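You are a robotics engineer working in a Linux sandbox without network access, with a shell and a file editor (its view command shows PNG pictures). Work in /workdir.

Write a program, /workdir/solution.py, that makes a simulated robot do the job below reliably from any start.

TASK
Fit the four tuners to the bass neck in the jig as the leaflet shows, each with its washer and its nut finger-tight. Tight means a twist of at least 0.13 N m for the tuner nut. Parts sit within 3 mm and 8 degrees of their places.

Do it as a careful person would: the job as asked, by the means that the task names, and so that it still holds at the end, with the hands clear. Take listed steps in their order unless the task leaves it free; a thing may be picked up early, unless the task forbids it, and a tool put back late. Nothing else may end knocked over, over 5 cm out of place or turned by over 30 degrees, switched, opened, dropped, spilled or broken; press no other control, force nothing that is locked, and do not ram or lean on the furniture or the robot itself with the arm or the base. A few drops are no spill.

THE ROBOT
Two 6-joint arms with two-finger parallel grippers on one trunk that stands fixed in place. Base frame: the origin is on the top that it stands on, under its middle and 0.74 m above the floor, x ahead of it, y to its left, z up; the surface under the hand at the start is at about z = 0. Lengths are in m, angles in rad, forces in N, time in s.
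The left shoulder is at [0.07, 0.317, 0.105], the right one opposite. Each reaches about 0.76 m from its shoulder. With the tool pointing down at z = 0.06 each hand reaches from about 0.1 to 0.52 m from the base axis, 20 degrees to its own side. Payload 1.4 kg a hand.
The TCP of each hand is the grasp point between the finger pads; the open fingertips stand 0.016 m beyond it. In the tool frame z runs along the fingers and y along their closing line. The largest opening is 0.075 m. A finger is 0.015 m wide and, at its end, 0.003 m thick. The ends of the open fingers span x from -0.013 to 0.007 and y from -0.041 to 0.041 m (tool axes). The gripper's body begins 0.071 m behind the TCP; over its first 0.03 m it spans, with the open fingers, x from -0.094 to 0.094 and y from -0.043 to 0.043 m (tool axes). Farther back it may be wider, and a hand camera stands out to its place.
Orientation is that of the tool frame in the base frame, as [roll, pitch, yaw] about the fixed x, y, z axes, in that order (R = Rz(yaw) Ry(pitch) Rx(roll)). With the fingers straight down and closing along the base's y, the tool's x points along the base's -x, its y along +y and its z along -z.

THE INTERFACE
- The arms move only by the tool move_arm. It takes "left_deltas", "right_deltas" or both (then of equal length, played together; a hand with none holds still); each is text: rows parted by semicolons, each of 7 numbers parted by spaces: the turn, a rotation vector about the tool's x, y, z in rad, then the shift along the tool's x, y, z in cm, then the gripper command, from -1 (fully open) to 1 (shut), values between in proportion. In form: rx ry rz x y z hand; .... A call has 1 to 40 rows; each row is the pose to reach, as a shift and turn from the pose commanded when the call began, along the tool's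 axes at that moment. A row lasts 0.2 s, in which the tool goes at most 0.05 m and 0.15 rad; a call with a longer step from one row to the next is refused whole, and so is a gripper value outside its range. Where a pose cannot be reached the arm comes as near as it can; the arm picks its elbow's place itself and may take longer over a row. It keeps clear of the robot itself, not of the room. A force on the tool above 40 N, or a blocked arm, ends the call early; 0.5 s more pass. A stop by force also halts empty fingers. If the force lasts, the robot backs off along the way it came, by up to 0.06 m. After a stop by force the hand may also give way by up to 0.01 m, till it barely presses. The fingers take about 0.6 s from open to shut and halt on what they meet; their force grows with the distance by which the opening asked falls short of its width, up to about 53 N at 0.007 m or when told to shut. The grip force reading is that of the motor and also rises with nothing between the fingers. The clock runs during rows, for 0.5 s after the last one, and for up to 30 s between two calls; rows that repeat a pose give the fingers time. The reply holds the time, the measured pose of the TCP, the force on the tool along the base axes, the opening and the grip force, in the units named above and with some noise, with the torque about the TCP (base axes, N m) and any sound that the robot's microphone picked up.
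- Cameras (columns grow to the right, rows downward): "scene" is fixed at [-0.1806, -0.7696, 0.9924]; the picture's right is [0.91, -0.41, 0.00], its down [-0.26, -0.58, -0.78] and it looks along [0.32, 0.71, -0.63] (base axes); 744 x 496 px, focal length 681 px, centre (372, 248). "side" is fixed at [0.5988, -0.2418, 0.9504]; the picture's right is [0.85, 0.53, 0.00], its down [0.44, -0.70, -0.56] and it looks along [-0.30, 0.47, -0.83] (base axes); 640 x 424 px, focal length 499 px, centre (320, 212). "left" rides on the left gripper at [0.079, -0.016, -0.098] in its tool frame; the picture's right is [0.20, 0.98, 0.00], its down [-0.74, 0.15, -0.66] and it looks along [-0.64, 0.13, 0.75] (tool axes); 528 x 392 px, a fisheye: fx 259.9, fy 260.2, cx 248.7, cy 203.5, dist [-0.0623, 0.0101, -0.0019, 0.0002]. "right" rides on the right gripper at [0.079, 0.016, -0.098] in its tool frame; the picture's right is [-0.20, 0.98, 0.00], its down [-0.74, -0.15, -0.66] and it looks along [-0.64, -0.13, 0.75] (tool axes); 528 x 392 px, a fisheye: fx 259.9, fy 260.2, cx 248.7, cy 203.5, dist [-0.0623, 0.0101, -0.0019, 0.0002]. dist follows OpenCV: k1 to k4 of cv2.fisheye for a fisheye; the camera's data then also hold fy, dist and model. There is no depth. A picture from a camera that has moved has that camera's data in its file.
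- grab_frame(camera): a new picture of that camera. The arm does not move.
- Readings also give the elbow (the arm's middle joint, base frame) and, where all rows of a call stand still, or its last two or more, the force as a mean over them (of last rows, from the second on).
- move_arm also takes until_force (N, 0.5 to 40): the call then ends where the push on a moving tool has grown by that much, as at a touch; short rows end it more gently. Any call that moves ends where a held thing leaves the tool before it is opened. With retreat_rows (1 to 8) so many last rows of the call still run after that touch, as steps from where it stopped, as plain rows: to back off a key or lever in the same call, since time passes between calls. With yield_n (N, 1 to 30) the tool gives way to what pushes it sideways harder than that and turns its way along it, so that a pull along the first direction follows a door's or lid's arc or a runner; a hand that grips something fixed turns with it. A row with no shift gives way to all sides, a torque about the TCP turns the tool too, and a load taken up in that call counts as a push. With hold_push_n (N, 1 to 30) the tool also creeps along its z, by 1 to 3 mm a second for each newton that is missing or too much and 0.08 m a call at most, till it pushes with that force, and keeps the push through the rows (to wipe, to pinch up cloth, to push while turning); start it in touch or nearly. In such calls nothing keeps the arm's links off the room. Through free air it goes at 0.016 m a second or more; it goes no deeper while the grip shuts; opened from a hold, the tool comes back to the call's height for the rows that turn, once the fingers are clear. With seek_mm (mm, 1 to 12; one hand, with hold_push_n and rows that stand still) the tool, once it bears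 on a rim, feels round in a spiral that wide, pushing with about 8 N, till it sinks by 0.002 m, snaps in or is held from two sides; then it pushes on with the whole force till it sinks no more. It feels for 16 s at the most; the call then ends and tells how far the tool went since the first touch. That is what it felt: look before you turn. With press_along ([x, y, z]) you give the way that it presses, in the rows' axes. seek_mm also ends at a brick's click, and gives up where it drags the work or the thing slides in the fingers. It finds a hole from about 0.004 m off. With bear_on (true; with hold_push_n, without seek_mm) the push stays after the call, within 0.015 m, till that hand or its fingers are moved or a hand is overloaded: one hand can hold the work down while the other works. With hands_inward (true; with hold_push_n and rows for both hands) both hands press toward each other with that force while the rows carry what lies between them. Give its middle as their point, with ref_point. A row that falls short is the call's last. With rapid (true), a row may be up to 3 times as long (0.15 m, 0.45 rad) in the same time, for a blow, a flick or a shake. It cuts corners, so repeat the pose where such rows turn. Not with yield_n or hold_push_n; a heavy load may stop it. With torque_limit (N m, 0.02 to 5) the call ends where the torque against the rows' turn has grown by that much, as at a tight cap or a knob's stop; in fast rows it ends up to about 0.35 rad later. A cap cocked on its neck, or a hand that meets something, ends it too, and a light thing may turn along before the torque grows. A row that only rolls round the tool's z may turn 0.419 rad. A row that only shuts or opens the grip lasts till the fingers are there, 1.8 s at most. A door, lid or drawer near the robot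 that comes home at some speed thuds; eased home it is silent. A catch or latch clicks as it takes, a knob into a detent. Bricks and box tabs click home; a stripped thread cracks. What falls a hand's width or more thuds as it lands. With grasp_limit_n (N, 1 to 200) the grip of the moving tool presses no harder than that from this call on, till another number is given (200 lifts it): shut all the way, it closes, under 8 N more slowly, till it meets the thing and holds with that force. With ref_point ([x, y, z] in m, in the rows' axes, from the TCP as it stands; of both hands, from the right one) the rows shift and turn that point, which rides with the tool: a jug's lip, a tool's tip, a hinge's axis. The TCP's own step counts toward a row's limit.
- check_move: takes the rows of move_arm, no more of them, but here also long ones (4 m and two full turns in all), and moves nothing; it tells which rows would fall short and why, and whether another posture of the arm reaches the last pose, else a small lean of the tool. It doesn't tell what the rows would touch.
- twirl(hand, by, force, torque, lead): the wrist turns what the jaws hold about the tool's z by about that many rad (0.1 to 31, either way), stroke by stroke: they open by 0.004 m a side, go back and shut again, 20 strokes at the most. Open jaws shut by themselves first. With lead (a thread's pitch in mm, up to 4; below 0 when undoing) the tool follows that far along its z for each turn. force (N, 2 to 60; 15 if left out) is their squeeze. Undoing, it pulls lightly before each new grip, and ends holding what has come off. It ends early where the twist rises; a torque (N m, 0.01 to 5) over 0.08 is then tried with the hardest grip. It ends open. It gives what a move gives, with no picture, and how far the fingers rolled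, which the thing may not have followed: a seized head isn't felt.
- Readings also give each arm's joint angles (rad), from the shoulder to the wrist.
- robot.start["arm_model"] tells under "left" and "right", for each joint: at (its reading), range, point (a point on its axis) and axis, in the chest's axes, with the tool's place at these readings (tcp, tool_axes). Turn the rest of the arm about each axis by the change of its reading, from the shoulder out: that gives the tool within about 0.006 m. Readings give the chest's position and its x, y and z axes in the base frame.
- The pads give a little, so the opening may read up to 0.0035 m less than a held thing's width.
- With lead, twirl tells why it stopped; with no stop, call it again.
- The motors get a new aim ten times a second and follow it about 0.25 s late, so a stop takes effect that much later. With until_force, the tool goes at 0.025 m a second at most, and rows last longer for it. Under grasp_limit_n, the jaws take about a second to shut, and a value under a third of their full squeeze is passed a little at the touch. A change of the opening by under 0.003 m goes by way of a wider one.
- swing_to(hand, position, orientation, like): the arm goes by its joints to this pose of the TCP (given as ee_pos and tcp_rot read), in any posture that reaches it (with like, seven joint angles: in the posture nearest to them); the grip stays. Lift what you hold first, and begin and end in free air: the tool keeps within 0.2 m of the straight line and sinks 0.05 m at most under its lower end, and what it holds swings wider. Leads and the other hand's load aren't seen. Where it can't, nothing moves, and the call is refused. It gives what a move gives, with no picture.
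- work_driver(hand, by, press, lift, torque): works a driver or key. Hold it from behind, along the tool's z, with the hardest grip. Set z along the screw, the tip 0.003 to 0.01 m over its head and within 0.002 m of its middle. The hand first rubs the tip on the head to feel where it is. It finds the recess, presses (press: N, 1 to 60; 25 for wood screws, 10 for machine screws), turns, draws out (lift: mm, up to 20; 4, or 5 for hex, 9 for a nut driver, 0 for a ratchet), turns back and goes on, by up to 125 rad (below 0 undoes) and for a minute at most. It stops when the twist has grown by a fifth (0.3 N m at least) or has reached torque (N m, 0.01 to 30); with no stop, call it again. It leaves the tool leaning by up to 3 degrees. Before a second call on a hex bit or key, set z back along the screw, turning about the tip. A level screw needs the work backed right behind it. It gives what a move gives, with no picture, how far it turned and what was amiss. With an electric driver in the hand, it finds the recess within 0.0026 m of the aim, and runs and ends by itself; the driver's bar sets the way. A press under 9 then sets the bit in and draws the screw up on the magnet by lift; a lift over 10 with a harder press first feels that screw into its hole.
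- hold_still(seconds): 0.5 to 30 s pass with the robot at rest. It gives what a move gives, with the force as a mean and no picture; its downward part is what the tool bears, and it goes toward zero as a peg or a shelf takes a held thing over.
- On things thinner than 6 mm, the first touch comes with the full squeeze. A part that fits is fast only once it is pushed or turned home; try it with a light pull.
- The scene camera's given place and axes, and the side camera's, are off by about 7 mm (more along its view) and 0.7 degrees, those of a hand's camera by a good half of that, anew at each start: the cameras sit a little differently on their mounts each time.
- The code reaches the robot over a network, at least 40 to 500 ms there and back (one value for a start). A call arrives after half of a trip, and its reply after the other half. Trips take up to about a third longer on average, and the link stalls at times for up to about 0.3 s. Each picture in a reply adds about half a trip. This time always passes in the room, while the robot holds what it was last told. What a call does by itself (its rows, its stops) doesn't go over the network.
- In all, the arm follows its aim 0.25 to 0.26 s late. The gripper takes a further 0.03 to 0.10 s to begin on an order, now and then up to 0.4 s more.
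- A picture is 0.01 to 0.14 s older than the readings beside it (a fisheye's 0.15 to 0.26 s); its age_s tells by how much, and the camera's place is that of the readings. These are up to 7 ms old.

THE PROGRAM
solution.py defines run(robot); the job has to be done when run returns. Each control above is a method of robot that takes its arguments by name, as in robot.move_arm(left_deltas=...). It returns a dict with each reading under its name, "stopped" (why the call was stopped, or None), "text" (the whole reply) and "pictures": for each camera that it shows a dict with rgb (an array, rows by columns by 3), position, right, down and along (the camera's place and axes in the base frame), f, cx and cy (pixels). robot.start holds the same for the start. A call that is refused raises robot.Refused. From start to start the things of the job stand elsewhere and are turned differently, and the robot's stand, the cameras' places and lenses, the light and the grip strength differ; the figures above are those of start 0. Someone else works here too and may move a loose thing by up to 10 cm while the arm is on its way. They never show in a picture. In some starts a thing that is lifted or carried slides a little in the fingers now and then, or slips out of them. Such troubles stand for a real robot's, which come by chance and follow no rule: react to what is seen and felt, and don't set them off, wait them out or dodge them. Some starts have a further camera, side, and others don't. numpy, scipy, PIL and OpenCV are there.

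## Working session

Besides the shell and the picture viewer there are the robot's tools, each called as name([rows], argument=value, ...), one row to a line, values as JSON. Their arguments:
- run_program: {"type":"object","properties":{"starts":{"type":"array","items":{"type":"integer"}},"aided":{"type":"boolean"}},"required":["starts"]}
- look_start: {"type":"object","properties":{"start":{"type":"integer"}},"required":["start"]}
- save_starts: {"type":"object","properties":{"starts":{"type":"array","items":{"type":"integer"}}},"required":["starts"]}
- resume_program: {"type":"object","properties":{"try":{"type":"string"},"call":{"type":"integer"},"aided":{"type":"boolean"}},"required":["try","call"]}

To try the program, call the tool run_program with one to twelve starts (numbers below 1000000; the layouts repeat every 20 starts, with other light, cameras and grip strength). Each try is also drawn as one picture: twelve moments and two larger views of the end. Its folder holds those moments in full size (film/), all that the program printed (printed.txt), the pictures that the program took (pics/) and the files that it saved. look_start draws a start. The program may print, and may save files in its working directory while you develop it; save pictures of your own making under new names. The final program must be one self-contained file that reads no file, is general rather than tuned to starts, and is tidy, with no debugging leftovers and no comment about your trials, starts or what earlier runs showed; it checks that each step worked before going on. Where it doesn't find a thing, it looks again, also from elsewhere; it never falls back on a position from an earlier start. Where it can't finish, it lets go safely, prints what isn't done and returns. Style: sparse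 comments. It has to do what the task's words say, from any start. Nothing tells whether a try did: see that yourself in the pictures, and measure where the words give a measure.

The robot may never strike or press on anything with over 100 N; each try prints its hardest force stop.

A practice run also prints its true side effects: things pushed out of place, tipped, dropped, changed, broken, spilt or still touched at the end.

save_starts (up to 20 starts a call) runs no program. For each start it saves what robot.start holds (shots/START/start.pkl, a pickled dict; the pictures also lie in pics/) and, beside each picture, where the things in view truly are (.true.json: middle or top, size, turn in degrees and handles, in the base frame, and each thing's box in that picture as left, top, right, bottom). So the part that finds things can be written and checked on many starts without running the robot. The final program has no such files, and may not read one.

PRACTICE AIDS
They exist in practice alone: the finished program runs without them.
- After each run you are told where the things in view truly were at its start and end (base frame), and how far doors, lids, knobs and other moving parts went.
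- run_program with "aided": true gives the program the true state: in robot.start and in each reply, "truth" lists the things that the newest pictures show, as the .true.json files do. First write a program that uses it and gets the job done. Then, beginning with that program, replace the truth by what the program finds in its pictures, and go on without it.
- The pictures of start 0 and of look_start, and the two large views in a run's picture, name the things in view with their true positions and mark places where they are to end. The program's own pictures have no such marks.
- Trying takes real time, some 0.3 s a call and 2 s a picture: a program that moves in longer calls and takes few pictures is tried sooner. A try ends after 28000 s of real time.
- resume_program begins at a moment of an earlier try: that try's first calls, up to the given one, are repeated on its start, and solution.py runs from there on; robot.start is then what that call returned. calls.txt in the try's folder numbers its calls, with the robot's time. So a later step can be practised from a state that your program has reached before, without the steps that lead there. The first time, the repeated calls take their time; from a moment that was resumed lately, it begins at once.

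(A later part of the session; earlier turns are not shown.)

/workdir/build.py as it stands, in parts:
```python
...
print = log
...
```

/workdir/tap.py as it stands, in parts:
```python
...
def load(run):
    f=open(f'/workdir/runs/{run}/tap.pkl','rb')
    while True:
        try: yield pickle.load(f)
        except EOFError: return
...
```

```bash
cd /workdir; cat src/g_job.py; cat build.py rp.py tap.py
```

```text
# ---------------------------------------------------------------- the job

NECK_SEAT, OVER_POSTS, BALANCE = .024, .088, .198
TURN = 2 * np.pi
NUT_TURNS, NUT_TWIST = 6, .22  # from the top of the thread to the washer; N m beyond the wrist's friction


class Neck:
    name, width, weight, solids = 'neck', .049, 2.8, SOLIDS['neck']


class Job(Hands):
    def __init__(self, robot):
        super().__init__(robot)
        self.checked, self.searched, self.reseats, self.tight = False, None, 0, set()

    @property
    def jig(self):
        return self.estimate.pose('jig')

    def fitted(self, kind):
        return [part for part in self.parts if part.kind is kind and part.post is not None]

    def open_posts(self, kind):
        return sorted({0, 1, 2, 3} - {part.post for part in self.fitted(kind)})

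    def loose(self, kind):
        return sorted((part for part in self.parts if part.kind is kind and part.post is None),
                      key=lambda part: apart(part.T, self.jig))

    def missing(self):
        return [kind for kind in (Tuner, Washer, Nut) if len(self.loose(kind)) < len(self.open_posts(kind))]

    def peer(self, arm, u, v, z):
        """Looks at the jig's head from above."""
        self.park(self.other(arm))
        arm.opening = .004
        self.rise(arm, at(self.jig, (u, v, z)), yaw_of(self.jig))
        return self.look(arm)

    # ------------------------------------------------------------ finding and tidying

    def inspect_glints(self):
        for spot in self.glints[:4]:
            if Nut in self.missing():
                log('inspect', spot / MM)
                self.admit(self.look_round(spot, .05), spot, [Nut], leaning=True)

    def seek(self):
        """Looks for missing parts: where they were lost, at odd glints, and then everywhere."""
        while self.hints:
            log('seek', self.hints[-1] / MM)
            self.discover(self.look_round(self.hints.pop(), .13))
        self.inspect_glints()
        if self.missing():
            self.survey()
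            self.inspect_glints()
        self.searched = self.undone()

    def tidy(self):
        """Moves a nut or washer from where the neck or a key is going to cover it; whether it did."""
        return any(self.shift(part) for part in self.loose(Nut) + self.loose(Washer)
                   if any(inside(solid, part.middle, .028) for solid in self.reserved())
                   and abs(part.T[2, 3] - WASHER_SEAT) > .0005)

    # ------------------------------------------------------------ tuners

    def tipped(self, post, side, tip, short, z):
        """A tuner with one inner corner of its housing tipped down, `short` of that corner of its pocket."""
        corner = np.array([-12.2, 12.5 if side > 0 else -16.8, 0]) * MM
        turn = np.array([-6 * side, -7, 0]) * DEG * tip
        return self.pocket(post) @ frame(corner + [short, -side * short, z], turn) @ frame(-corner)

    def seat_tuner(self):
        """Tips one corner into the pocket, slides it home and lowers the rest."""
        posts, self.checked = self.open_posts(Tuner), False
        arm = self.fetch(self.loose(Tuner), [self.pocket(post) for post in posts], 10, .03)
        part = arm.part
        post, side = min(((post, side) for post in posts for side in (-1, 1)), key=lambda way: sum(
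            self.stance(arm, part, arm.hold, [T], .03)[0] for T in (self.pocket(way[0]), self.tipped(*way, 1, .0025, .002))))
        self.travel(arm, self.tipped(post, side, 1, .0025, .024) @ inv(arm.hold))
        if not self.check_hold(arm) and not part.doubts:
            part.doubts += 1
            raise Trouble('a tuner sits oddly in the fingers')
        inward, grasp = self.pocket(post)[:3, :3] @ (-1, side, 0), inv(arm.hold)
        arm.settle(self.tipped(post, side, 1, .0025, .007) @ grasp, .0012, arm.hold[:3, 3])
        for tip, short, z, sideways, downward in ((1, .0025, .001, 0, 1.5), (1, -.0007, .001, 2.5, 2), (0, -.0007, 0, 2.5, 3)):
            arm.line(self.tipped(post, side, tip, short, z) @ grasp, .2, sideways * inward - downward * UP)
        arm.shake(arm.aim_for(arm.joints(self.pocket(post) @ grasp), -2 * UP), .6, 8)
        log(' home', post, mm(gap(inv(self.pocket(post)) @ part.T, np.eye(4))), arm.force)
        self.let_go(arm)
        part.T, part.post = self.pocket(post), post
        self.withdraw(arm, .082)

    def check_tuners(self):
        views = [self.peer(self.right, .005, v, .13) for v in (-.06, .05)]
        for part in self.fitted(Tuner):
            pocket, seen = self.pocket(part.post), [view.without(self.solids(part)) for view in views]
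            guesses = [pocket] + [pocket @ frame((-y / 50, x / 50, .002), (x, y, 0)) for x, y, _ in ring(.13, 8)]
            fits = [agrees(seen, Part(Tuner, T), (.001, .001, .001, .03, .03, .04), (5, 4, 3, 2, 2, 2)) for T in guesses]
            T, agreement = best(fits)
            log(' tuner', part.post, round(fits[0][1], 2), mm(gap(inv(pocket) @ fits[0][0], np.eye(4))), round(agreement, 2), mm(gap(inv(pocket) @ T, np.eye(4))))
            if agreement < .25:
                self.lose(part)
            elif fits[0][1] < max(.5, agreement - .15) and self.reseats < 4:
                part.T, part.post, part.views = T, None, seen
                self.reseats += 1
        self.checked = not self.open_posts(Tuner)

    # ------------------------------------------------------------ the neck

    def neck_grasp(self, arm):
        """The tool pose on the neck's shaft with which the whole way is easiest."""
        start, goal = self.estimate.pose('neck'), raised(self.jig, NECK_SEAT)
        way = start, raised(start, .055), raised(self.jig, OVER_POSTS), goal
        obstacles, points = Obstacles(self.fixtures(['jig', 'board']) + self.solids()), hand_points(Neck.width + SPARE)
        found = []
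        for shift in (0, -.01, .01, -.02, .02):
            for pitch in np.arange(0, 46, 5) * DEG:
                grasp = flat(0, BALANCE + shift, .004) @ fingertips(-np.pi / 2, pitch)
                slack = min(room(arm.joints(T @ grasp)) for T in way)
                if slack > .05 and min(obstacles.clearance(at(T @ grasp, points)) for T in (start, goal)) > .002:
                    found.append((grasp, -2 * pitch - 40 * abs(shift) - 6 * max(.2 - slack, 0)))
        if not found:
            raise Trouble('there is no way to take hold of the neck')
        log('neck grasp', best(found)[1], best(found)[0][:3, 3] / MM, tilt_of(best(found)[0]) / DEG)
        return best(found)[0]

    def confirm_neck(self, arm):
        view = self.look(arm)
        shaft = at(self.estimate.pose('neck'), [(u, v, .028) for u in (-.012, .012) for v in np.arange(.12, .24, .005)])
        there = (sample(view.table, view.project(shaft)) * view.sees(shaft)).mean() < .2
        if 'neck' not in view.agreed and (view.agreed or not there):
            self.estimate.marks['neck'].shape = None
            raise Trouble('the neck is no longer where it was')

    def sight_neck(self, eye):
        """Measures how the neck lies in the left hand. Returns how far it has slid."""
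        arm, view = self.left, self.picture(eye).without(eye.solids())
        guess, fits = arm.tool @ arm.hold, []
        for slide in (0, .007, .014, .021, -.007):
            fits.append(fit([view], neck_shape(True), raised(guess, -slide), (.005, .005, .01, .05, .03, .03),
                            (10, 8, 6, 4, 3, 2, 2)))
            if fits[-1][1] > .7:
                break
        T, agreement = best(fits)
        log(' neck', eye.name, round(agreement, 2), mm(gap(T @ flat(0, BALANCE), guess @ flat(0, BALANCE))),
            'on jig', mm(gap(inv(self.jig) @ T, np.eye(4))), arm.force)
        if agreement < .4 or not arm.holds:
            raise Trouble('the neck is not seen in the hand')
        arm.part.T, arm.hold = T, inv(arm.tool) @ T
        return norm(at(T, (0, BALANCE, 0)) - at(guess, (0, BALANCE, 0)))

    def lift_neck(self):
        """Takes the neck at its balance, and again if it slides."""
        arm = self.left
        grasp = self.neck_grasp(arm)
        arm.opening = Neck.width + SPARE
        self.travel(arm, raised(self.estimate.pose('neck') @ grasp, .09))
        self.look(arm)
        arm.line(raised(self.estimate.pose('neck') @ grasp, .045))
        for _ in range(4):
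            self.confirm_neck(arm)
            T = self.estimate.pose('neck') @ grasp
            arm.line(raised(T, .008))
            arm.settle(T, .002)
            self.look(arm)
            neck = Part(Neck, self.estimate.pose('neck'))
            hold = inv(arm.tool) @ neck.T
            arm.grip(0)
            log(' grip', arm.width / MM, arm.miss(T) / MM, arm.force)
            arm.carry(neck, hold)
            arm.line(raised(T, .025), .3)
            if self.sight_neck(arm) < .005:
                return
            arm.line(self.estimate.pose('neck') @ inv(arm.hold), .3)
            self.let_go(arm)
            self.estimate.place('neck', self.estimate.pose('neck'), neck_shape(True), (.003, .003, 1e-5, 1e-5, 1e-5, .02))
            self.withdraw(arm, .045)
        raise Trouble('the neck keeps sliding in the fingers')

    def return_neck(self):
        arm, home = self.left, self.estimate.pose('neck')
        if apart(arm.part.T, home) > .02:
            arm.line(raised(arm.tool, OVER_POSTS - arm.part.T[2, 3]), .25)
            arm.line(self.jig @ flat(.11, 0, OVER_POSTS) @ inv(arm.hold))
            arm.line(raised(home, .055) @ inv(arm.hold))
        arm.line(home @ inv(arm.hold), .3)
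        self.let_go(arm)

    def lower_neck(self, level, within, tries):
        """Steers the headstock to a level on the posts, under the eye of the right hand."""
        arm, goal = self.left, raised(self.jig, level)
        log('level', level)
        for _ in range(tries):
            arm.settle(goal @ inv(arm.hold), within, arm.hold[:3, 3], 2)
            self.sight_neck(self.right)
            if norm(gap(arm.part.T, goal)[:3] * [1, 1, .4]) < within:
                break
        if arm.part.T[2, 3] > level + .006:
            raise Trouble('the headstock has caught on a tuner')

    def fit_neck(self):
        arm, jig = self.left, self.jig
        self.peer(self.right, .035, -.01, .15)
        self.lift_neck()
        for places in ((raised(arm.part.T, .03), jig @ flat(.11, 0, .055)),
                       (jig @ flat(.11, 0, OVER_POSTS), raised(jig, OVER_POSTS))):
            up, over = (T @ inv(arm.hold) for T in places)
            arm.follow(arm.straight(up), arm.straight(over, up), pace=.4)
            self.sight_neck(arm)
        self.sight_neck(self.right)
        for stage in ((.072, .001, 4), (.06, .002, 1), (.051, .001, 2), (.042, .002, 2), (.032, .002, 2), (.022, .002, 2)):
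            self.lower_neck(*stage)
        self.let_go(arm)
        self.estimate.place('neck', raised(jig, NECK_SEAT), neck_shape(False), (.001, .001, .001, .01, .01, .005))
        self.estimate.marks['jig'].shape, self.neck_on = None, True
        self.withdraw(arm, .075)
        views = [self.peer(self.right, .01, v, .13) for v in (.06, -.05)]
        miss = gap(self.estimate.pose('neck'), raised(jig, NECK_SEAT))
        log(' neck at', mm(miss))
        if not any('neck' in view.agreed for view in views) or norm(miss[:3]) > .0045:
            self.estimate.marks['jig'].shape, self.estimate.marks['neck'].shape = jig_shape(), None
            self.neck_on = self.checked = False
            raise Trouble('the neck does not lie in the jig')

    # ------------------------------------------------------------ washers and nuts

    def on_post(self, post, z, yaw=0.):
        """The pose on a post at a height over the headstock."""
        return self.estimate.pose('neck') @ flat(*np.array(HOLES[post]) * MM, HEAD_TOP + z, yaw)

    def thread_on(self, kind, steepest, z, push):
        """Brings a washer or a nut down a free post to a height."""
        post = self.open_posts(kind)[0]
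        places = [self.on_post(post, .005, yaw) for yaw in np.arange(0, 360, 15) * DEG]
        arm = self.fetch(self.loose(kind), places, steepest, .045)
        part = arm.part
        yaw = yaw_of(inv(self.on_post(post, 0)) @ self.stance(arm, part, arm.hold, places, .045)[1])
        self.travel(arm, self.on_post(post, .04, yaw) @ inv(arm.hold))
        self.look(arm)
        grasp, point = inv(arm.hold), arm.hold[:3, 3]
        arm.settle(self.on_post(post, .034, yaw) @ grasp, .0012, point)
        arm.line(self.on_post(post, .016, yaw) @ grasp, .25)
        log(' post', post, mm(gap(part.T, self.on_post(post, .016, yaw))), arm.force)
        arm.settle(self.on_post(post, .013, yaw) @ grasp, .0007, point)
        for harder in (0, 1.5, 3):
            arm.shake(arm.aim_for(arm.joints(self.on_post(post, z, yaw) @ grasp), -(push + harder) * UP))
            log(' down', mm(gap(part.T, self.on_post(post, 0, yaw))), arm.force)
            if arm.holds and part.T[2, 3] < self.on_post(post, z + .003)[2, 3]:
                return arm, part, post
        raise Trouble(f'a {kind.name} has not gone down its post')

    def fit_washer(self):
        arm, washer, post = self.thread_on(Washer, 10, .005, 0)
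        self.let_go(arm)
        self.withdraw(arm, .082)
        washer.T, washer.post = self.on_post(post, 0), post
        for look in (lambda: self.look(arm), lambda: self.peer(arm, *np.array(HOLES[post]) * MM + (0, .03), .11)):
            view = look().without([at(washer.T, prism(polygon(5.5, 8), 0, 28) * MM)])
            face = at(washer.T, ring(.0102, 24, .002))
            bare = sample(view.wood, view.project(face))[view.sees(face)]
            log(' washer', post, len(bare), round(float(bare.mean()), 2))
            if len(bare) > 4 and bare.mean() < .5:
                return
        self.lose(washer)
        raise Trouble('a washer is not on its post')

    def start_nut(self):
        arm, nut, post = self.thread_on(Nut, 0, .008, 3)
        arm.carry(None)
        nut.post, nut.arm, nut.turned, nut.heading = post, arm, 0, yaw_of(self.tips(arm, post))

    def tips(self, arm, post):
        """Where the fingertips stand and head, seen from the foot of a post."""
        return inv(self.on_post(post, 0)) @ arm.tool @ frame(TIP) @ FLIP

    def astride(self, post, z, *headings):
        """Upright tool poses round a post, from one heading to another."""
        count = int(np.ptp(headings) / .15) + 1
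        return [self.on_post(post, z) @ fingertips(h, 0) for h in np.linspace(headings[-1], headings[0], count, False)][::-1]

    def wrist_span(self, arm, post):
        """The headings between which the hand can turn round a post."""
        ends = [wrap(arm.outward(self.on_post(post, 0)[:3, 3]) - yaw_of(self.on_post(post, 0)))] * 2
        for i, step in enumerate((-DEG, DEG)):
            while room(arm.joints(self.astride(post, .005, ends[i] + step)[0])) > .07:
                ends[i] += step
        return ends

    def tighten_nut(self):
        """Runs a nut down its thread in long strokes, then creeps on until it resists enough."""
        nut = next(nut for nut in self.fitted(Nut) if nut.post not in self.tight)
        arm, post, sixth, low = nut.arm, nut.post, TURN / 6, .0045
        (last, first), drags, creep = self.wrist_span(arm, post), [.05], 0
        heading = last + (nut.heading - last + 1) % TURN - 1
        if arm.opening > 0:
            arm.opening = Nut.width + .014
            self.travel(arm, self.astride(post, .04, heading)[0])
            self.look(arm)
            arm.line(self.astride(post, low, heading)[0])
        while nut.turned < (NUT_TURNS + 4) * TURN:
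            if heading < last + 5 * DEG or arm.opening > 0:
                arm.grip(Nut.width + .014)
                start, heading = heading, heading + (first - heading) // sixth * sixth
                arm.follow(self.astride(post, low, start, heading))
                arm.grip(0)
                if arm.width < Nut.width - .004:
                    self.lose(nut)
                    raise Trouble('a nut is not on its post')
            goal, limit = (heading - 4 * DEG, {}) if creep else (last, {'torque_limit': .15})
            try:
                arm.follow(self.astride(post, max(self.tips(arm, post)[2, 3], low - .001), heading, goal), push=-2 * UP, **limit)
                drags += [] if creep else [arm.twist]
            except Stopped as stop:
                if 'torque' not in str(stop):
                    raise
                goal, creep = last + (yaw_of(self.tips(arm, post)) - last + 1) % TURN - 1, 6
            nut.turned += heading - goal
            heading = nut.heading = goal
            twist = arm.twist - np.median(drags)
            log(' turn', round(nut.turned / TURN, 2), self.tips(arm, post)[:3, 3] / MM, arm.force, arm.twist, round(arm.width / MM, 1))
            if twist > NUT_TWIST and creep:
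                break
            creep = 5 if twist > .08 else max(creep - 1, 0)
        arm.grip(Nut.width + .014)
        self.withdraw(arm, .082)
        nut.T = self.on_post(post, Washer.height)
        if not (NUT_TURNS - 1.5) * TURN < nut.turned < (NUT_TURNS + 4) * TURN:
            raise Trouble('a nut does not run down its thread')
        self.tight.add(post)

    # ------------------------------------------------------------ one step after another

    def undone(self):
        counts = {'tuners to seat': len(self.open_posts(Tuner)), 'neck to fit': int(not self.neck_on),
                  'washers to put on': len(self.open_posts(Washer)), 'nuts to tighten': 4 - len(self.tight)}
        return ', '.join(f'{count} {what}' for what, count in counts.items() if count)

    def next_step(self):
        if self.ground is False or self.estimate.marks['neck'].shape is None:
            return self.survey
        if len(self.fitted(Nut)) > len(self.tight):
            return self.tighten_nut
        if self.missing() and self.searched != self.undone():
            return self.seek
        if self.neck_on:
            return self.fit_washer if self.open_posts(Washer) else self.start_nut
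        if self.tidy():
            return lambda: None
        if self.open_posts(Tuner):
            return self.seat_tuner
        return self.fit_neck if self.checked else self.check_tuners

    def recover(self):
        """Lays down what the hands hold and draws them back."""
        self.searched = None
        for arm in self.arms:
            part = arm.part
            if part and part.kind is Neck:
                self.estimate.marks['neck'].shape, self.checked = None, False
            if arm.holds:
                self.return_neck() if part.kind is Neck else self.put_aside(arm)
            elif part:
                arm.carry(None)
                if part.kind is not Neck:
                    self.lose(part)
            if arm.opening == 0:
                arm.grip(min(arm.width + SPARE, OPEN))
            self.withdraw(arm, .09)

    def work(self):
        troubles, troubled = 0, False
        while troubled or (self.undone() and troubles < 12):
            try:
                step = self.recover if troubled else self.next_step()
                step()
                troubled = False
                mark(self, step.__name__)
                log('parts', *(f'{p.kind.name[0]}{"" if p.post is None else p.post}{(p.middle / MM).round().astype(int)}' for p in self.parts if p.post is None)) if step.__name__ in ('survey', 'seek') else 0  # log
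            except Trouble as trouble:
                print(f'Trouble: {trouble}.')
                troubles += 1
                troubled = troubles < 15
        for arm in self.arms:
            self.park(arm)
        print(f'Not done: {self.undone()}.' if self.undone() else 'All four tuners are fitted.')


def run(robot):
    job = Job(robot)
    job.wake()
    job.work()
import glob,sys
def source(): return '\n\n'.join(open(f).read().rstrip('\n')+'\n' for f in sorted(glob.glob('/workdir/src/*.py')))
DEV='''

import sys, traceback
sys.path.insert(0, '/workdir')
import tap
_run, _log, _say = run, None, print
np.set_printoptions(precision=1, suppress=True, linewidth=170, legacy='1.25')
def log(*a, **k):
    _say(f'[{_tap.n} {_tap.t:.0f}]', *a, file=_log, flush=True)
print = log
def mark(job, what):
    job.call('hold_still', seconds=.5)
    tap.dump(job, globals(), f'ck_{_tap.t:.1f}.pkl')
    log('MARK', what)
def run(robot):
    global _tap, _log
    import os
    _tap, _log = tap.Tap(robot), open('log.txt', 'w')
    try:
        if _tap.t > 1:
            name = tap.checkpoint_for(_tap.t, os.getcwd().split('start')[-1])
            open('from.txt', 'w').write(name)
            tap.undump(name, globals(), _tap).work()
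        else:
            _run(_tap)
        log('END')
    except Exception:
        log(traceback.format_exc())
'''
if __name__=='__main__':
    open('/workdir/core.py','w').write(source())
    if 'dev' in sys.argv: open('/workdir/solution.py','w').write(source()+DEV)
"""dev only: replay a run offline with the current code; keeps every look"""
import core,tap,sys,os
from viz import *
np.set_printoptions(precision=1,suppress=True,linewidth=170,legacy='1.25')
def replay(run,fn=None,quiet=True):
    R=tap.Replay(run); src=f'/workdir/runs/{run}/from.txt'; b=tap.undump(open(src).read(),vars(core),R) if os.path.exists(src) else core.Job(R); core.mark=lambda j,w:j.call('hold_still',seconds=.5); b.looks=[]; look=b.look
    core.print=core.log=(lambda *a,**k:None) if quiet else (lambda *a,**k:print(f'[{R.n}]',*a))
    def keep(arm,*a,**k):
        T0=arm.tool; v=look(arm,*a,**k); v.arm=arm; v.tool=arm.tool; v.jump=gap(arm.tool,T0)*np.repeat([1000,57.3],3); v.n=R.n; v.x=b.estimate.x.copy(); v.rgb=np.clip(v.layers[0][...,:3],0,255).astype('u1')
        v.items=[(m.shape,b.estimate.pose(n)) for n,m in b.estimate.marks.items() if m.shape is not None]; v.parts=[copy.copy(p) for p in b.parts]; b.looks.append(v); return v
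    b.look=keep
    try: (fn or (lambda b:b.work()))(b)
    except tap.End as e: print('end of log',e)
    return b

import re
def own(run):
    exec(open(f'/workdir/runs/{run}/solution.py').read().split('\nimport sys, traceback')[0],vars(core))
def at_mark(run,n):
    """the job at the last MARK at or before call n, with a replay robot standing there"""
    marks=[(int(a),int(t)) for a,t in re.findall(r'^\[(\d+) (\d+)\] MARK',open(f'/workdir/runs/{run}/log.txt').read(),re.M) if int(a)<=n]
    R=tap.Replay(run)
    while R.n<marks[-1][0]:
        e=next(R._g)
        if not isinstance(e[2],str): R.n+=1; R.t=e[2].get('time_s',R.t)
    return tap.undump(f'/workdir/runs/{run}/ck_{R.t:.1f}.pkl',vars(core),R)
def upto(run,a,n,quiet=True):
    """replay from the mark before call a up to call n; returns the job with .looks"""
    try: b=at_mark(run,a); fn=b.work
    except IndexError: b=core.Job(tap.Replay(run)); fn=lambda:(b.wake(),b.work())
    R=b.robot; b.looks=[]; look=b.look; core.mark=lambda j,w:j.call('hold_still',seconds=.5)
    core.print=core.log=(lambda *a,**k:None) if quiet else (lambda *a,**k:print(f'[{R.n}]',*a))
    def keep(arm,*a,**k):
        v=look(arm,*a,**k); v.arm=arm; v.tool=arm.tool; v.n=R.n; v.rgb=np.clip(v.layers[0][...,:3],0,255).astype('u1')
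        v.items=[(m.shape,b.estimate.pose(n)) for n,m in b.estimate.marks.items() if m.shape is not None]; v.parts=[copy.copy(p) for p in b.parts]; b.looks.append(v)
        if R.n>=n: raise tap.End('done')
        return v
    b.look=keep
    try: fn()
    except tap.End as e: pass
    return b
"""dev only: records every robot call; replays them offline"""
import pickle,os,sys,time,traceback
class Tap:
    def __init__(s,robot):
        s._r=robot; s.start=robot.start; s.Refused=robot.Refused; s._f=open('tap.pkl','wb'); s.n=0; s.t=robot.start.get('time_s'); s._put('start',{},robot.start)
    def _put(s,name,kw,r): pickle.dump((name,kw,r),s._f); s._f.flush()
    def __getattr__(s,name):
        def f(**kw):
            try: r=getattr(s._r,name)(**kw)
            except s.Refused as e: s._put(name,kw,str(e)); raise
            s.n+=1; s.t=r.get('time_s',s.t); s._put(name,kw,r); return r
        return f
def load(run):
    f=open(f'/workdir/runs/{run}/tap.pkl','rb')
    while True:
        try: yield pickle.load(f)
        except EOFError: return
class End(BaseException): pass
class Replay:
    class Refused(Exception): pass
    def __init__(s,run): s._g=load(run); s.start=next(s._g)[2]; s.n=0; s.t=s.start.get('time_s')
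    def __getattr__(s,name):
        def f(**kw):
            e=next(s._g,None)
            if e is None or e[0]!=name: raise End(f'{s.n} {name} {e and e[0]}')
            if isinstance(e[2],str): raise s.Refused(e[2])
            s.n+=1; s.t=e[2].get('time_s',s.t); return e[2]
        return f
import glob,io
def dump(job,G,name):
    class P(pickle.Pickler):
        def persistent_id(s,o):
            if o is job.robot: return '@robot'
            if isinstance(o,type) and G.get(o.__name__) is o and o.__module__==G['__name__']: return o.__name__
    with open(name,'wb') as f: P(f,4).dump(job)
def undump(name,G,robot):
    class U(pickle.Unpickler):
        def persistent_load(s,k): return robot if k=='@robot' else G[k]
    return U(open(name,'rb')).load()
def checkpoint_for(t,st):
    c=sorted(glob.glob(f'/workdir/runs/*_start{st}/ck_{t:.1f}.pkl')); return c[-1]
```

```bash
cd /workdir; for s in 20 21 22 23 24 25 26 27; do echo "== $s"; grep -n -i "trouble\|out of reach\|would meet\|Not done\|Traceback" runs/017_start$s/log.txt | cut -c1-260 | head -24; done
```

```text
== 20
56:[72 166] Trouble: the left arm stopped: stopped in row 15 (left hand): the arm was blocked; the commanded pose is now the measured one.
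60:[75 173] Trouble: the left arm stopped: stopped in row 3 (left hand): the arm was blocked (forearm on something outside); the commanded pose is now the measured one.
64:[78 180] Trouble: the left arm stopped: stopped in row 3 (left hand): the arm was blocked; the commanded pose is now the measured one.
149:[181 469] Trouble: the fingers missed a tuner.
171:[213 544] Trouble: a nut is no longer where it was.
185:[226 574] Trouble: a tuner sits oddly in the fingers.
322:[381 965] Trouble: the headstock has caught on a tuner.
374:[449 1125] Trouble: the headstock has caught on a tuner.
442:[530 1317] Trouble: the headstock has caught on a tuner.
506:[607 1498] Trouble: the headstock has caught on a tuner.
571:[685 1681] Trouble: the headstock has caught on a tuner.
634:[761 1861] Trouble: the headstock has caught on a tuner.
636:[770 1888] Not done: 1 neck to fit, 4 washers to put on, 4 nuts to tighten.
== 21
176:[237 531] Trouble: a tuner is no longer where it was.
376:[517 1082] Trouble: the neck is no longer where it was.
407:[565 1181] Trouble: the left arm stopped: out of reach.
410:[567 1185] Trouble: the left arm stopped: out of reach.
422:[585 1222] Trouble: the left arm stopped: out of reach.
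492:[666 1405] Trouble: the right arm stopped: out of reach.
496:[668 1409] Trouble: the right arm stopped: out of reach.
500:[670 1412] Trouble: the right arm stopped: out of reach.
504:[672 1416] Trouble: the right arm stopped: out of reach.
508:[674 1420] Trouble: the right arm stopped: out of reach.
512:[676 1424] Trouble: the right arm stopped: out of reach.
516:[678 1428] Trouble: the right arm stopped: out of reach.
518:[680 1434] Not done: 4 washers to put on, 4 nuts to tighten.
== 22
68:[93 192] Trouble: the left arm stopped: out of reach.
74:[98 202] Trouble: the left arm stopped: out of reach.
80:[103 211] Trouble: the left arm stopped: out of reach.
86:[108 220] Trouble: the left arm stopped: out of reach.
92:[113 229] Trouble: the left arm stopped: out of reach.
98:[118 238] Trouble: the left arm stopped: out of reach.
104:[123 247] Trouble: the left arm stopped: out of reach.
110:[128 256] Trouble: the left arm stopped: out of reach.
116:[133 264] Trouble: the left arm stopped: out of reach.
122:[138 274] Trouble: the left arm stopped: out of reach.
128:[143 283] Trouble: the left arm stopped: out of reach.
134:[148 293] Trouble: the left arm stopped: out of reach.
136:[151 300] Not done: 3 tuners to seat, 1 neck to fit, 4 washers to put on, 4 nuts to tighten.
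== 23
102:[131 280] Trouble: the left arm stopped: out of reach.
108:[136 288] Trouble: the left arm stopped: out of reach.
114:[141 297] Trouble: the left arm stopped: out of reach.
120:[146 306] Trouble: the left arm stopped: out of reach.
126:[151 314] Trouble: the left arm stopped: out of reach.
132:[156 322] Trouble: the left arm stopped: out of reach.
138:[161 331] Trouble: the left arm stopped: out of reach.
144:[166 339] Trouble: the left arm stopped: out of reach.
150:[171 348] Trouble: the left arm stopped: out of reach.
156:[176 356] Trouble: the left arm stopped: out of reach.
162:[181 364] Trouble: the left arm stopped: out of reach.
168:[186 372] Trouble: the left arm stopped: out of reach.
170:[189 378] Not done: 2 tuners to seat, 1 neck to fit, 4 washers to put on, 4 nuts to tighten.
== 24
105:[127 276] Trouble: no part that is needed can be picked up.
107:[129 282] Trouble: no part that is needed can be picked up.
109:[131 289] Trouble: no part that is needed can be picked up.
111:[132 293] Trouble: no part that is needed can be picked up.
113:[133 298] Trouble: no part that is needed can be picked up.
115:[134 302] Trouble: no part that is needed can be picked up.
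117:[135 306] Trouble: no part that is needed can be picked up.
119:[136 311] Trouble: no part that is needed can be picked up.
121:[137 315] Trouble: no part that is needed can be picked up.
123:[138 320] Trouble: no part that is needed can be picked up.
125:[139 324] Trouble: no part that is needed can be picked up.
127:[140 328] Trouble: no part that is needed can be picked up.
129:[142 337] Not done: 2 tuners to seat, 1 neck to fit, 4 washers to put on, 4 nuts to tighten.
== 25
86:[105 228] Trouble: a tuner sits oddly in the fingers.
125:[150 317] Trouble: a tuner sits oddly in the fingers.
132:[155 329] Trouble: the right arm stopped: out of reach.
137:[159 335] Trouble: a tuner is no longer where it was.
157:[179 378] Trouble: a tuner sits oddly in the fingers.
160:[180 380] Trouble: the right arm stopped: out of reach.
198:[224 482] Trouble: a tuner is no longer where it was.
312:[359 786] Trouble: the neck is no longer where it was.
331:[389 845] Trouble: the neck is no longer where it was.
350:[419 905] Trouble: the neck is no longer where it was.
369:[449 964] Trouble: the neck is no longer where it was.
388:[479 1022] Trouble: the neck is no longer where it was.
390:[483 1034] Not done: 1 neck to fit, 4 washers to put on, 4 nuts to tighten.
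== 26
368:[495 1337] Trouble: no part that is needed can be picked up.
370:[497 1342] Trouble: no part that is needed can be picked up.
372:[499 1346] Trouble: no part that is needed can be picked up.
374:[501 1350] Trouble: no part that is needed can be picked up.
376:[502 1354] Trouble: no part that is needed can be picked up.
378:[503 1357] Trouble: no part that is needed can be picked up.
380:[504 1360] Trouble: no part that is needed can be picked up.
382:[505 1364] Trouble: no part that is needed can be picked up.
384:[506 1367] Trouble: no part that is needed can be picked up.
386:[507 1370] Trouble: no part that is needed can be picked up.
388:[508 1374] Trouble: no part that is needed can be picked up.
390:[509 1377] Trouble: no part that is needed can be picked up.
392:[511 1384] Not done: 1 nuts to tighten.
== 27
72:[87 172] Trouble: the left arm stopped: stopped in row 11 (left hand): the held thing left the tool; the commanded pose is now the measured one.
158:[187 405] Trouble: a tuner sits oddly in the fingers.
214:[249 523] Trouble: a tuner sits oddly in the fingers.
517:[653 1712] Trouble: no part that is needed can be picked up.
519:[655 1715] Trouble: no part that is needed can be picked up.
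521:[657 1718] Trouble: no part that is needed can be picked up.
523:[658 1719] Trouble: no part that is needed can be picked up.
525:[659 1721] Trouble: no part that is needed can be picked up.
527:[660 1722] Trouble: no part that is needed can be picked up.
529:[661 1724] Trouble: no part that is needed can be picked up.
531:[662 1725] Trouble: no part that is needed can be picked up.
533:[663 1727] Trouble: no part that is needed can be picked up.
535:[665 1732] Not done: 1 nuts to tighten.
```

```bash
cd /workdir; cat > tmp/oor.py <<'E'
import sys; sys.path.insert(0,'/workdir')
import tap,core,numpy as np,glob,re
from core import *
np.set_printoptions(precision=3,suppress=True,linewidth=170)
for run in sorted(glob.glob('runs/01[0-9]_start*')):
    run=run.split('/')[1]; n=0; seen=set()
    try: it=list(tap.load(run)) if 0 else tap.load(run)
    except Exception: continue
    try:
      for name,kw,r in it:
        if isinstance(r,str): print(run,n,'REFUSED',r); continue
        n+=1
        if 'out of reach' in r.get('text',''):
            side='left' if 'left_deltas' in kw else 'right'
            lines=[l for l in r['text'].split('\n') if 'reach' in l]
            key=lines[0][:60]
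            if key in seen: continue
            seen.add(key)
            print(run,n-1,side,np.array(r[side+'_ee_pos']),np.array(r[side+'_tcp_rot']),np.array(r[side+'_joint angles']),'\n   ',lines)
    except Exception as e: print(run,'err',e)
E
python tmp/oor.py; python - <<'E'
import pickle
s=pickle.load(open('/workdir/shots/0/start.pkl','rb')); print(s.keys()); print(s['arm_model']['right'])
E
```

```text
017_start21 565 left [0.51  0.037 0.13 ] [2.948 0.363 1.494] [ 0.525  0.923  0.     0.463  1.415  1.339 -1.047] 
    ['left hand out of reach, approached as far as the arm can: row 22 (row 22: joint 4 at its end (1 is at the shoulder); short by 0.005 m and 0.035 rad)']
017_start21 666 right [ 0.061 -0.202  0.11 ] [ 3.091  0.063 -1.721] [ 1.461 -0.578  0.     2.285  1.372  1.524  0.038] 
    ["right hand out of reach, approached as far as the arm can: row 17 (row 17: the arm would meet the robot's body; short by 0.031 m and 0.0 rad)"]
017_start22 93 left [0.175 0.218 0.07 ] [-3.105 -0.03   2.422] [ 0.613 -0.284  0.     2.295  1.164  1.536 -0.106] 
    ["left hand out of reach, approached as far as the arm can: row 3 (row 3: the arm would meet the robot's body; short by 0.011 m and 0.0 rad)"]
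017_start23 131 left [0.206 0.347 0.056] [-3.131  0.014 -2.836] [-0.319 -0.269  0.     2.33   1.066  1.559 -0.014] 
    ["left hand out of reach, approached as far as the arm can: row 4 (row 4: the arm would meet the robot's body; short by 0.006 m and 0.0 rad)"]
017_start25 155 right [ 0.159 -0.076  0.069] [ 3.089  0.1   -2.161] [ 1.108 -0.01   0.     2.049  0.998  1.532  0.126] 
    ["right hand out of reach, approached as far as the arm can: row 1 (row 1: the arm can't take that pose from this posture; short by 0.0 m and 0.07 rad)"]
dict_keys(['stopped', 'text', 'time_s', 'left_ee_pos', 'left_tcp_rot', 'left_force', 'left_torque', 'left_width', 'left_grip_force', 'left_joint angles', 'left_elbow', 'right_ee_pos', 'right_tcp_rot', 'right_force', 'right_torque', 'right_width', 'right_grip_force', 'right_joint angles', 'right_elbow', 'chest position', 'chest axes', 'pictures', 'arm_model'])
{'at': [0.00925, 0.42673, 0.0, 1.27863, 1.42663, 1.5605, 0.01169], 'range': [[-2.58309, 3.01942], [-1.53589, 2.05949], [0.0, 0.0], [0.03491, 3.05433], [-1.53589, 1.53589], [0.03491, 3.10669], [-2.05949, 2.05949]], 'point': [[0.06, -0.3, -0.0409], [0.08, -0.2998, 0.0], [0.08, -0.2998, 0.0], [0.1893, -0.2988, 0.2404], [0.4401, -0.2965, 0.267], [0.4803, -0.2961, 0.1933], [0.4411, -0.2961, 0.1577]], 'axis': [[0.0, 0.0, 1.0], [-0.0092, 1.0, 0.0], [0.0, 0.0, 0.0], [-0.0092, 1.0, 0.0], [-0.0092, 1.0, 0.0], [-0.9999, -0.0092, -0.0096], [0.0095, 0.0104, -0.9999]], 'slides': [False, False, False, False, False, False, False], 'tcp': [0.3984, -0.2947, 0.0263], 'tool_axes': [[-1.0, 0.0025, -0.0095], [0.0024, 0.9999, 0.0104], [0.0095, 0.0104, -0.9999]]}
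```

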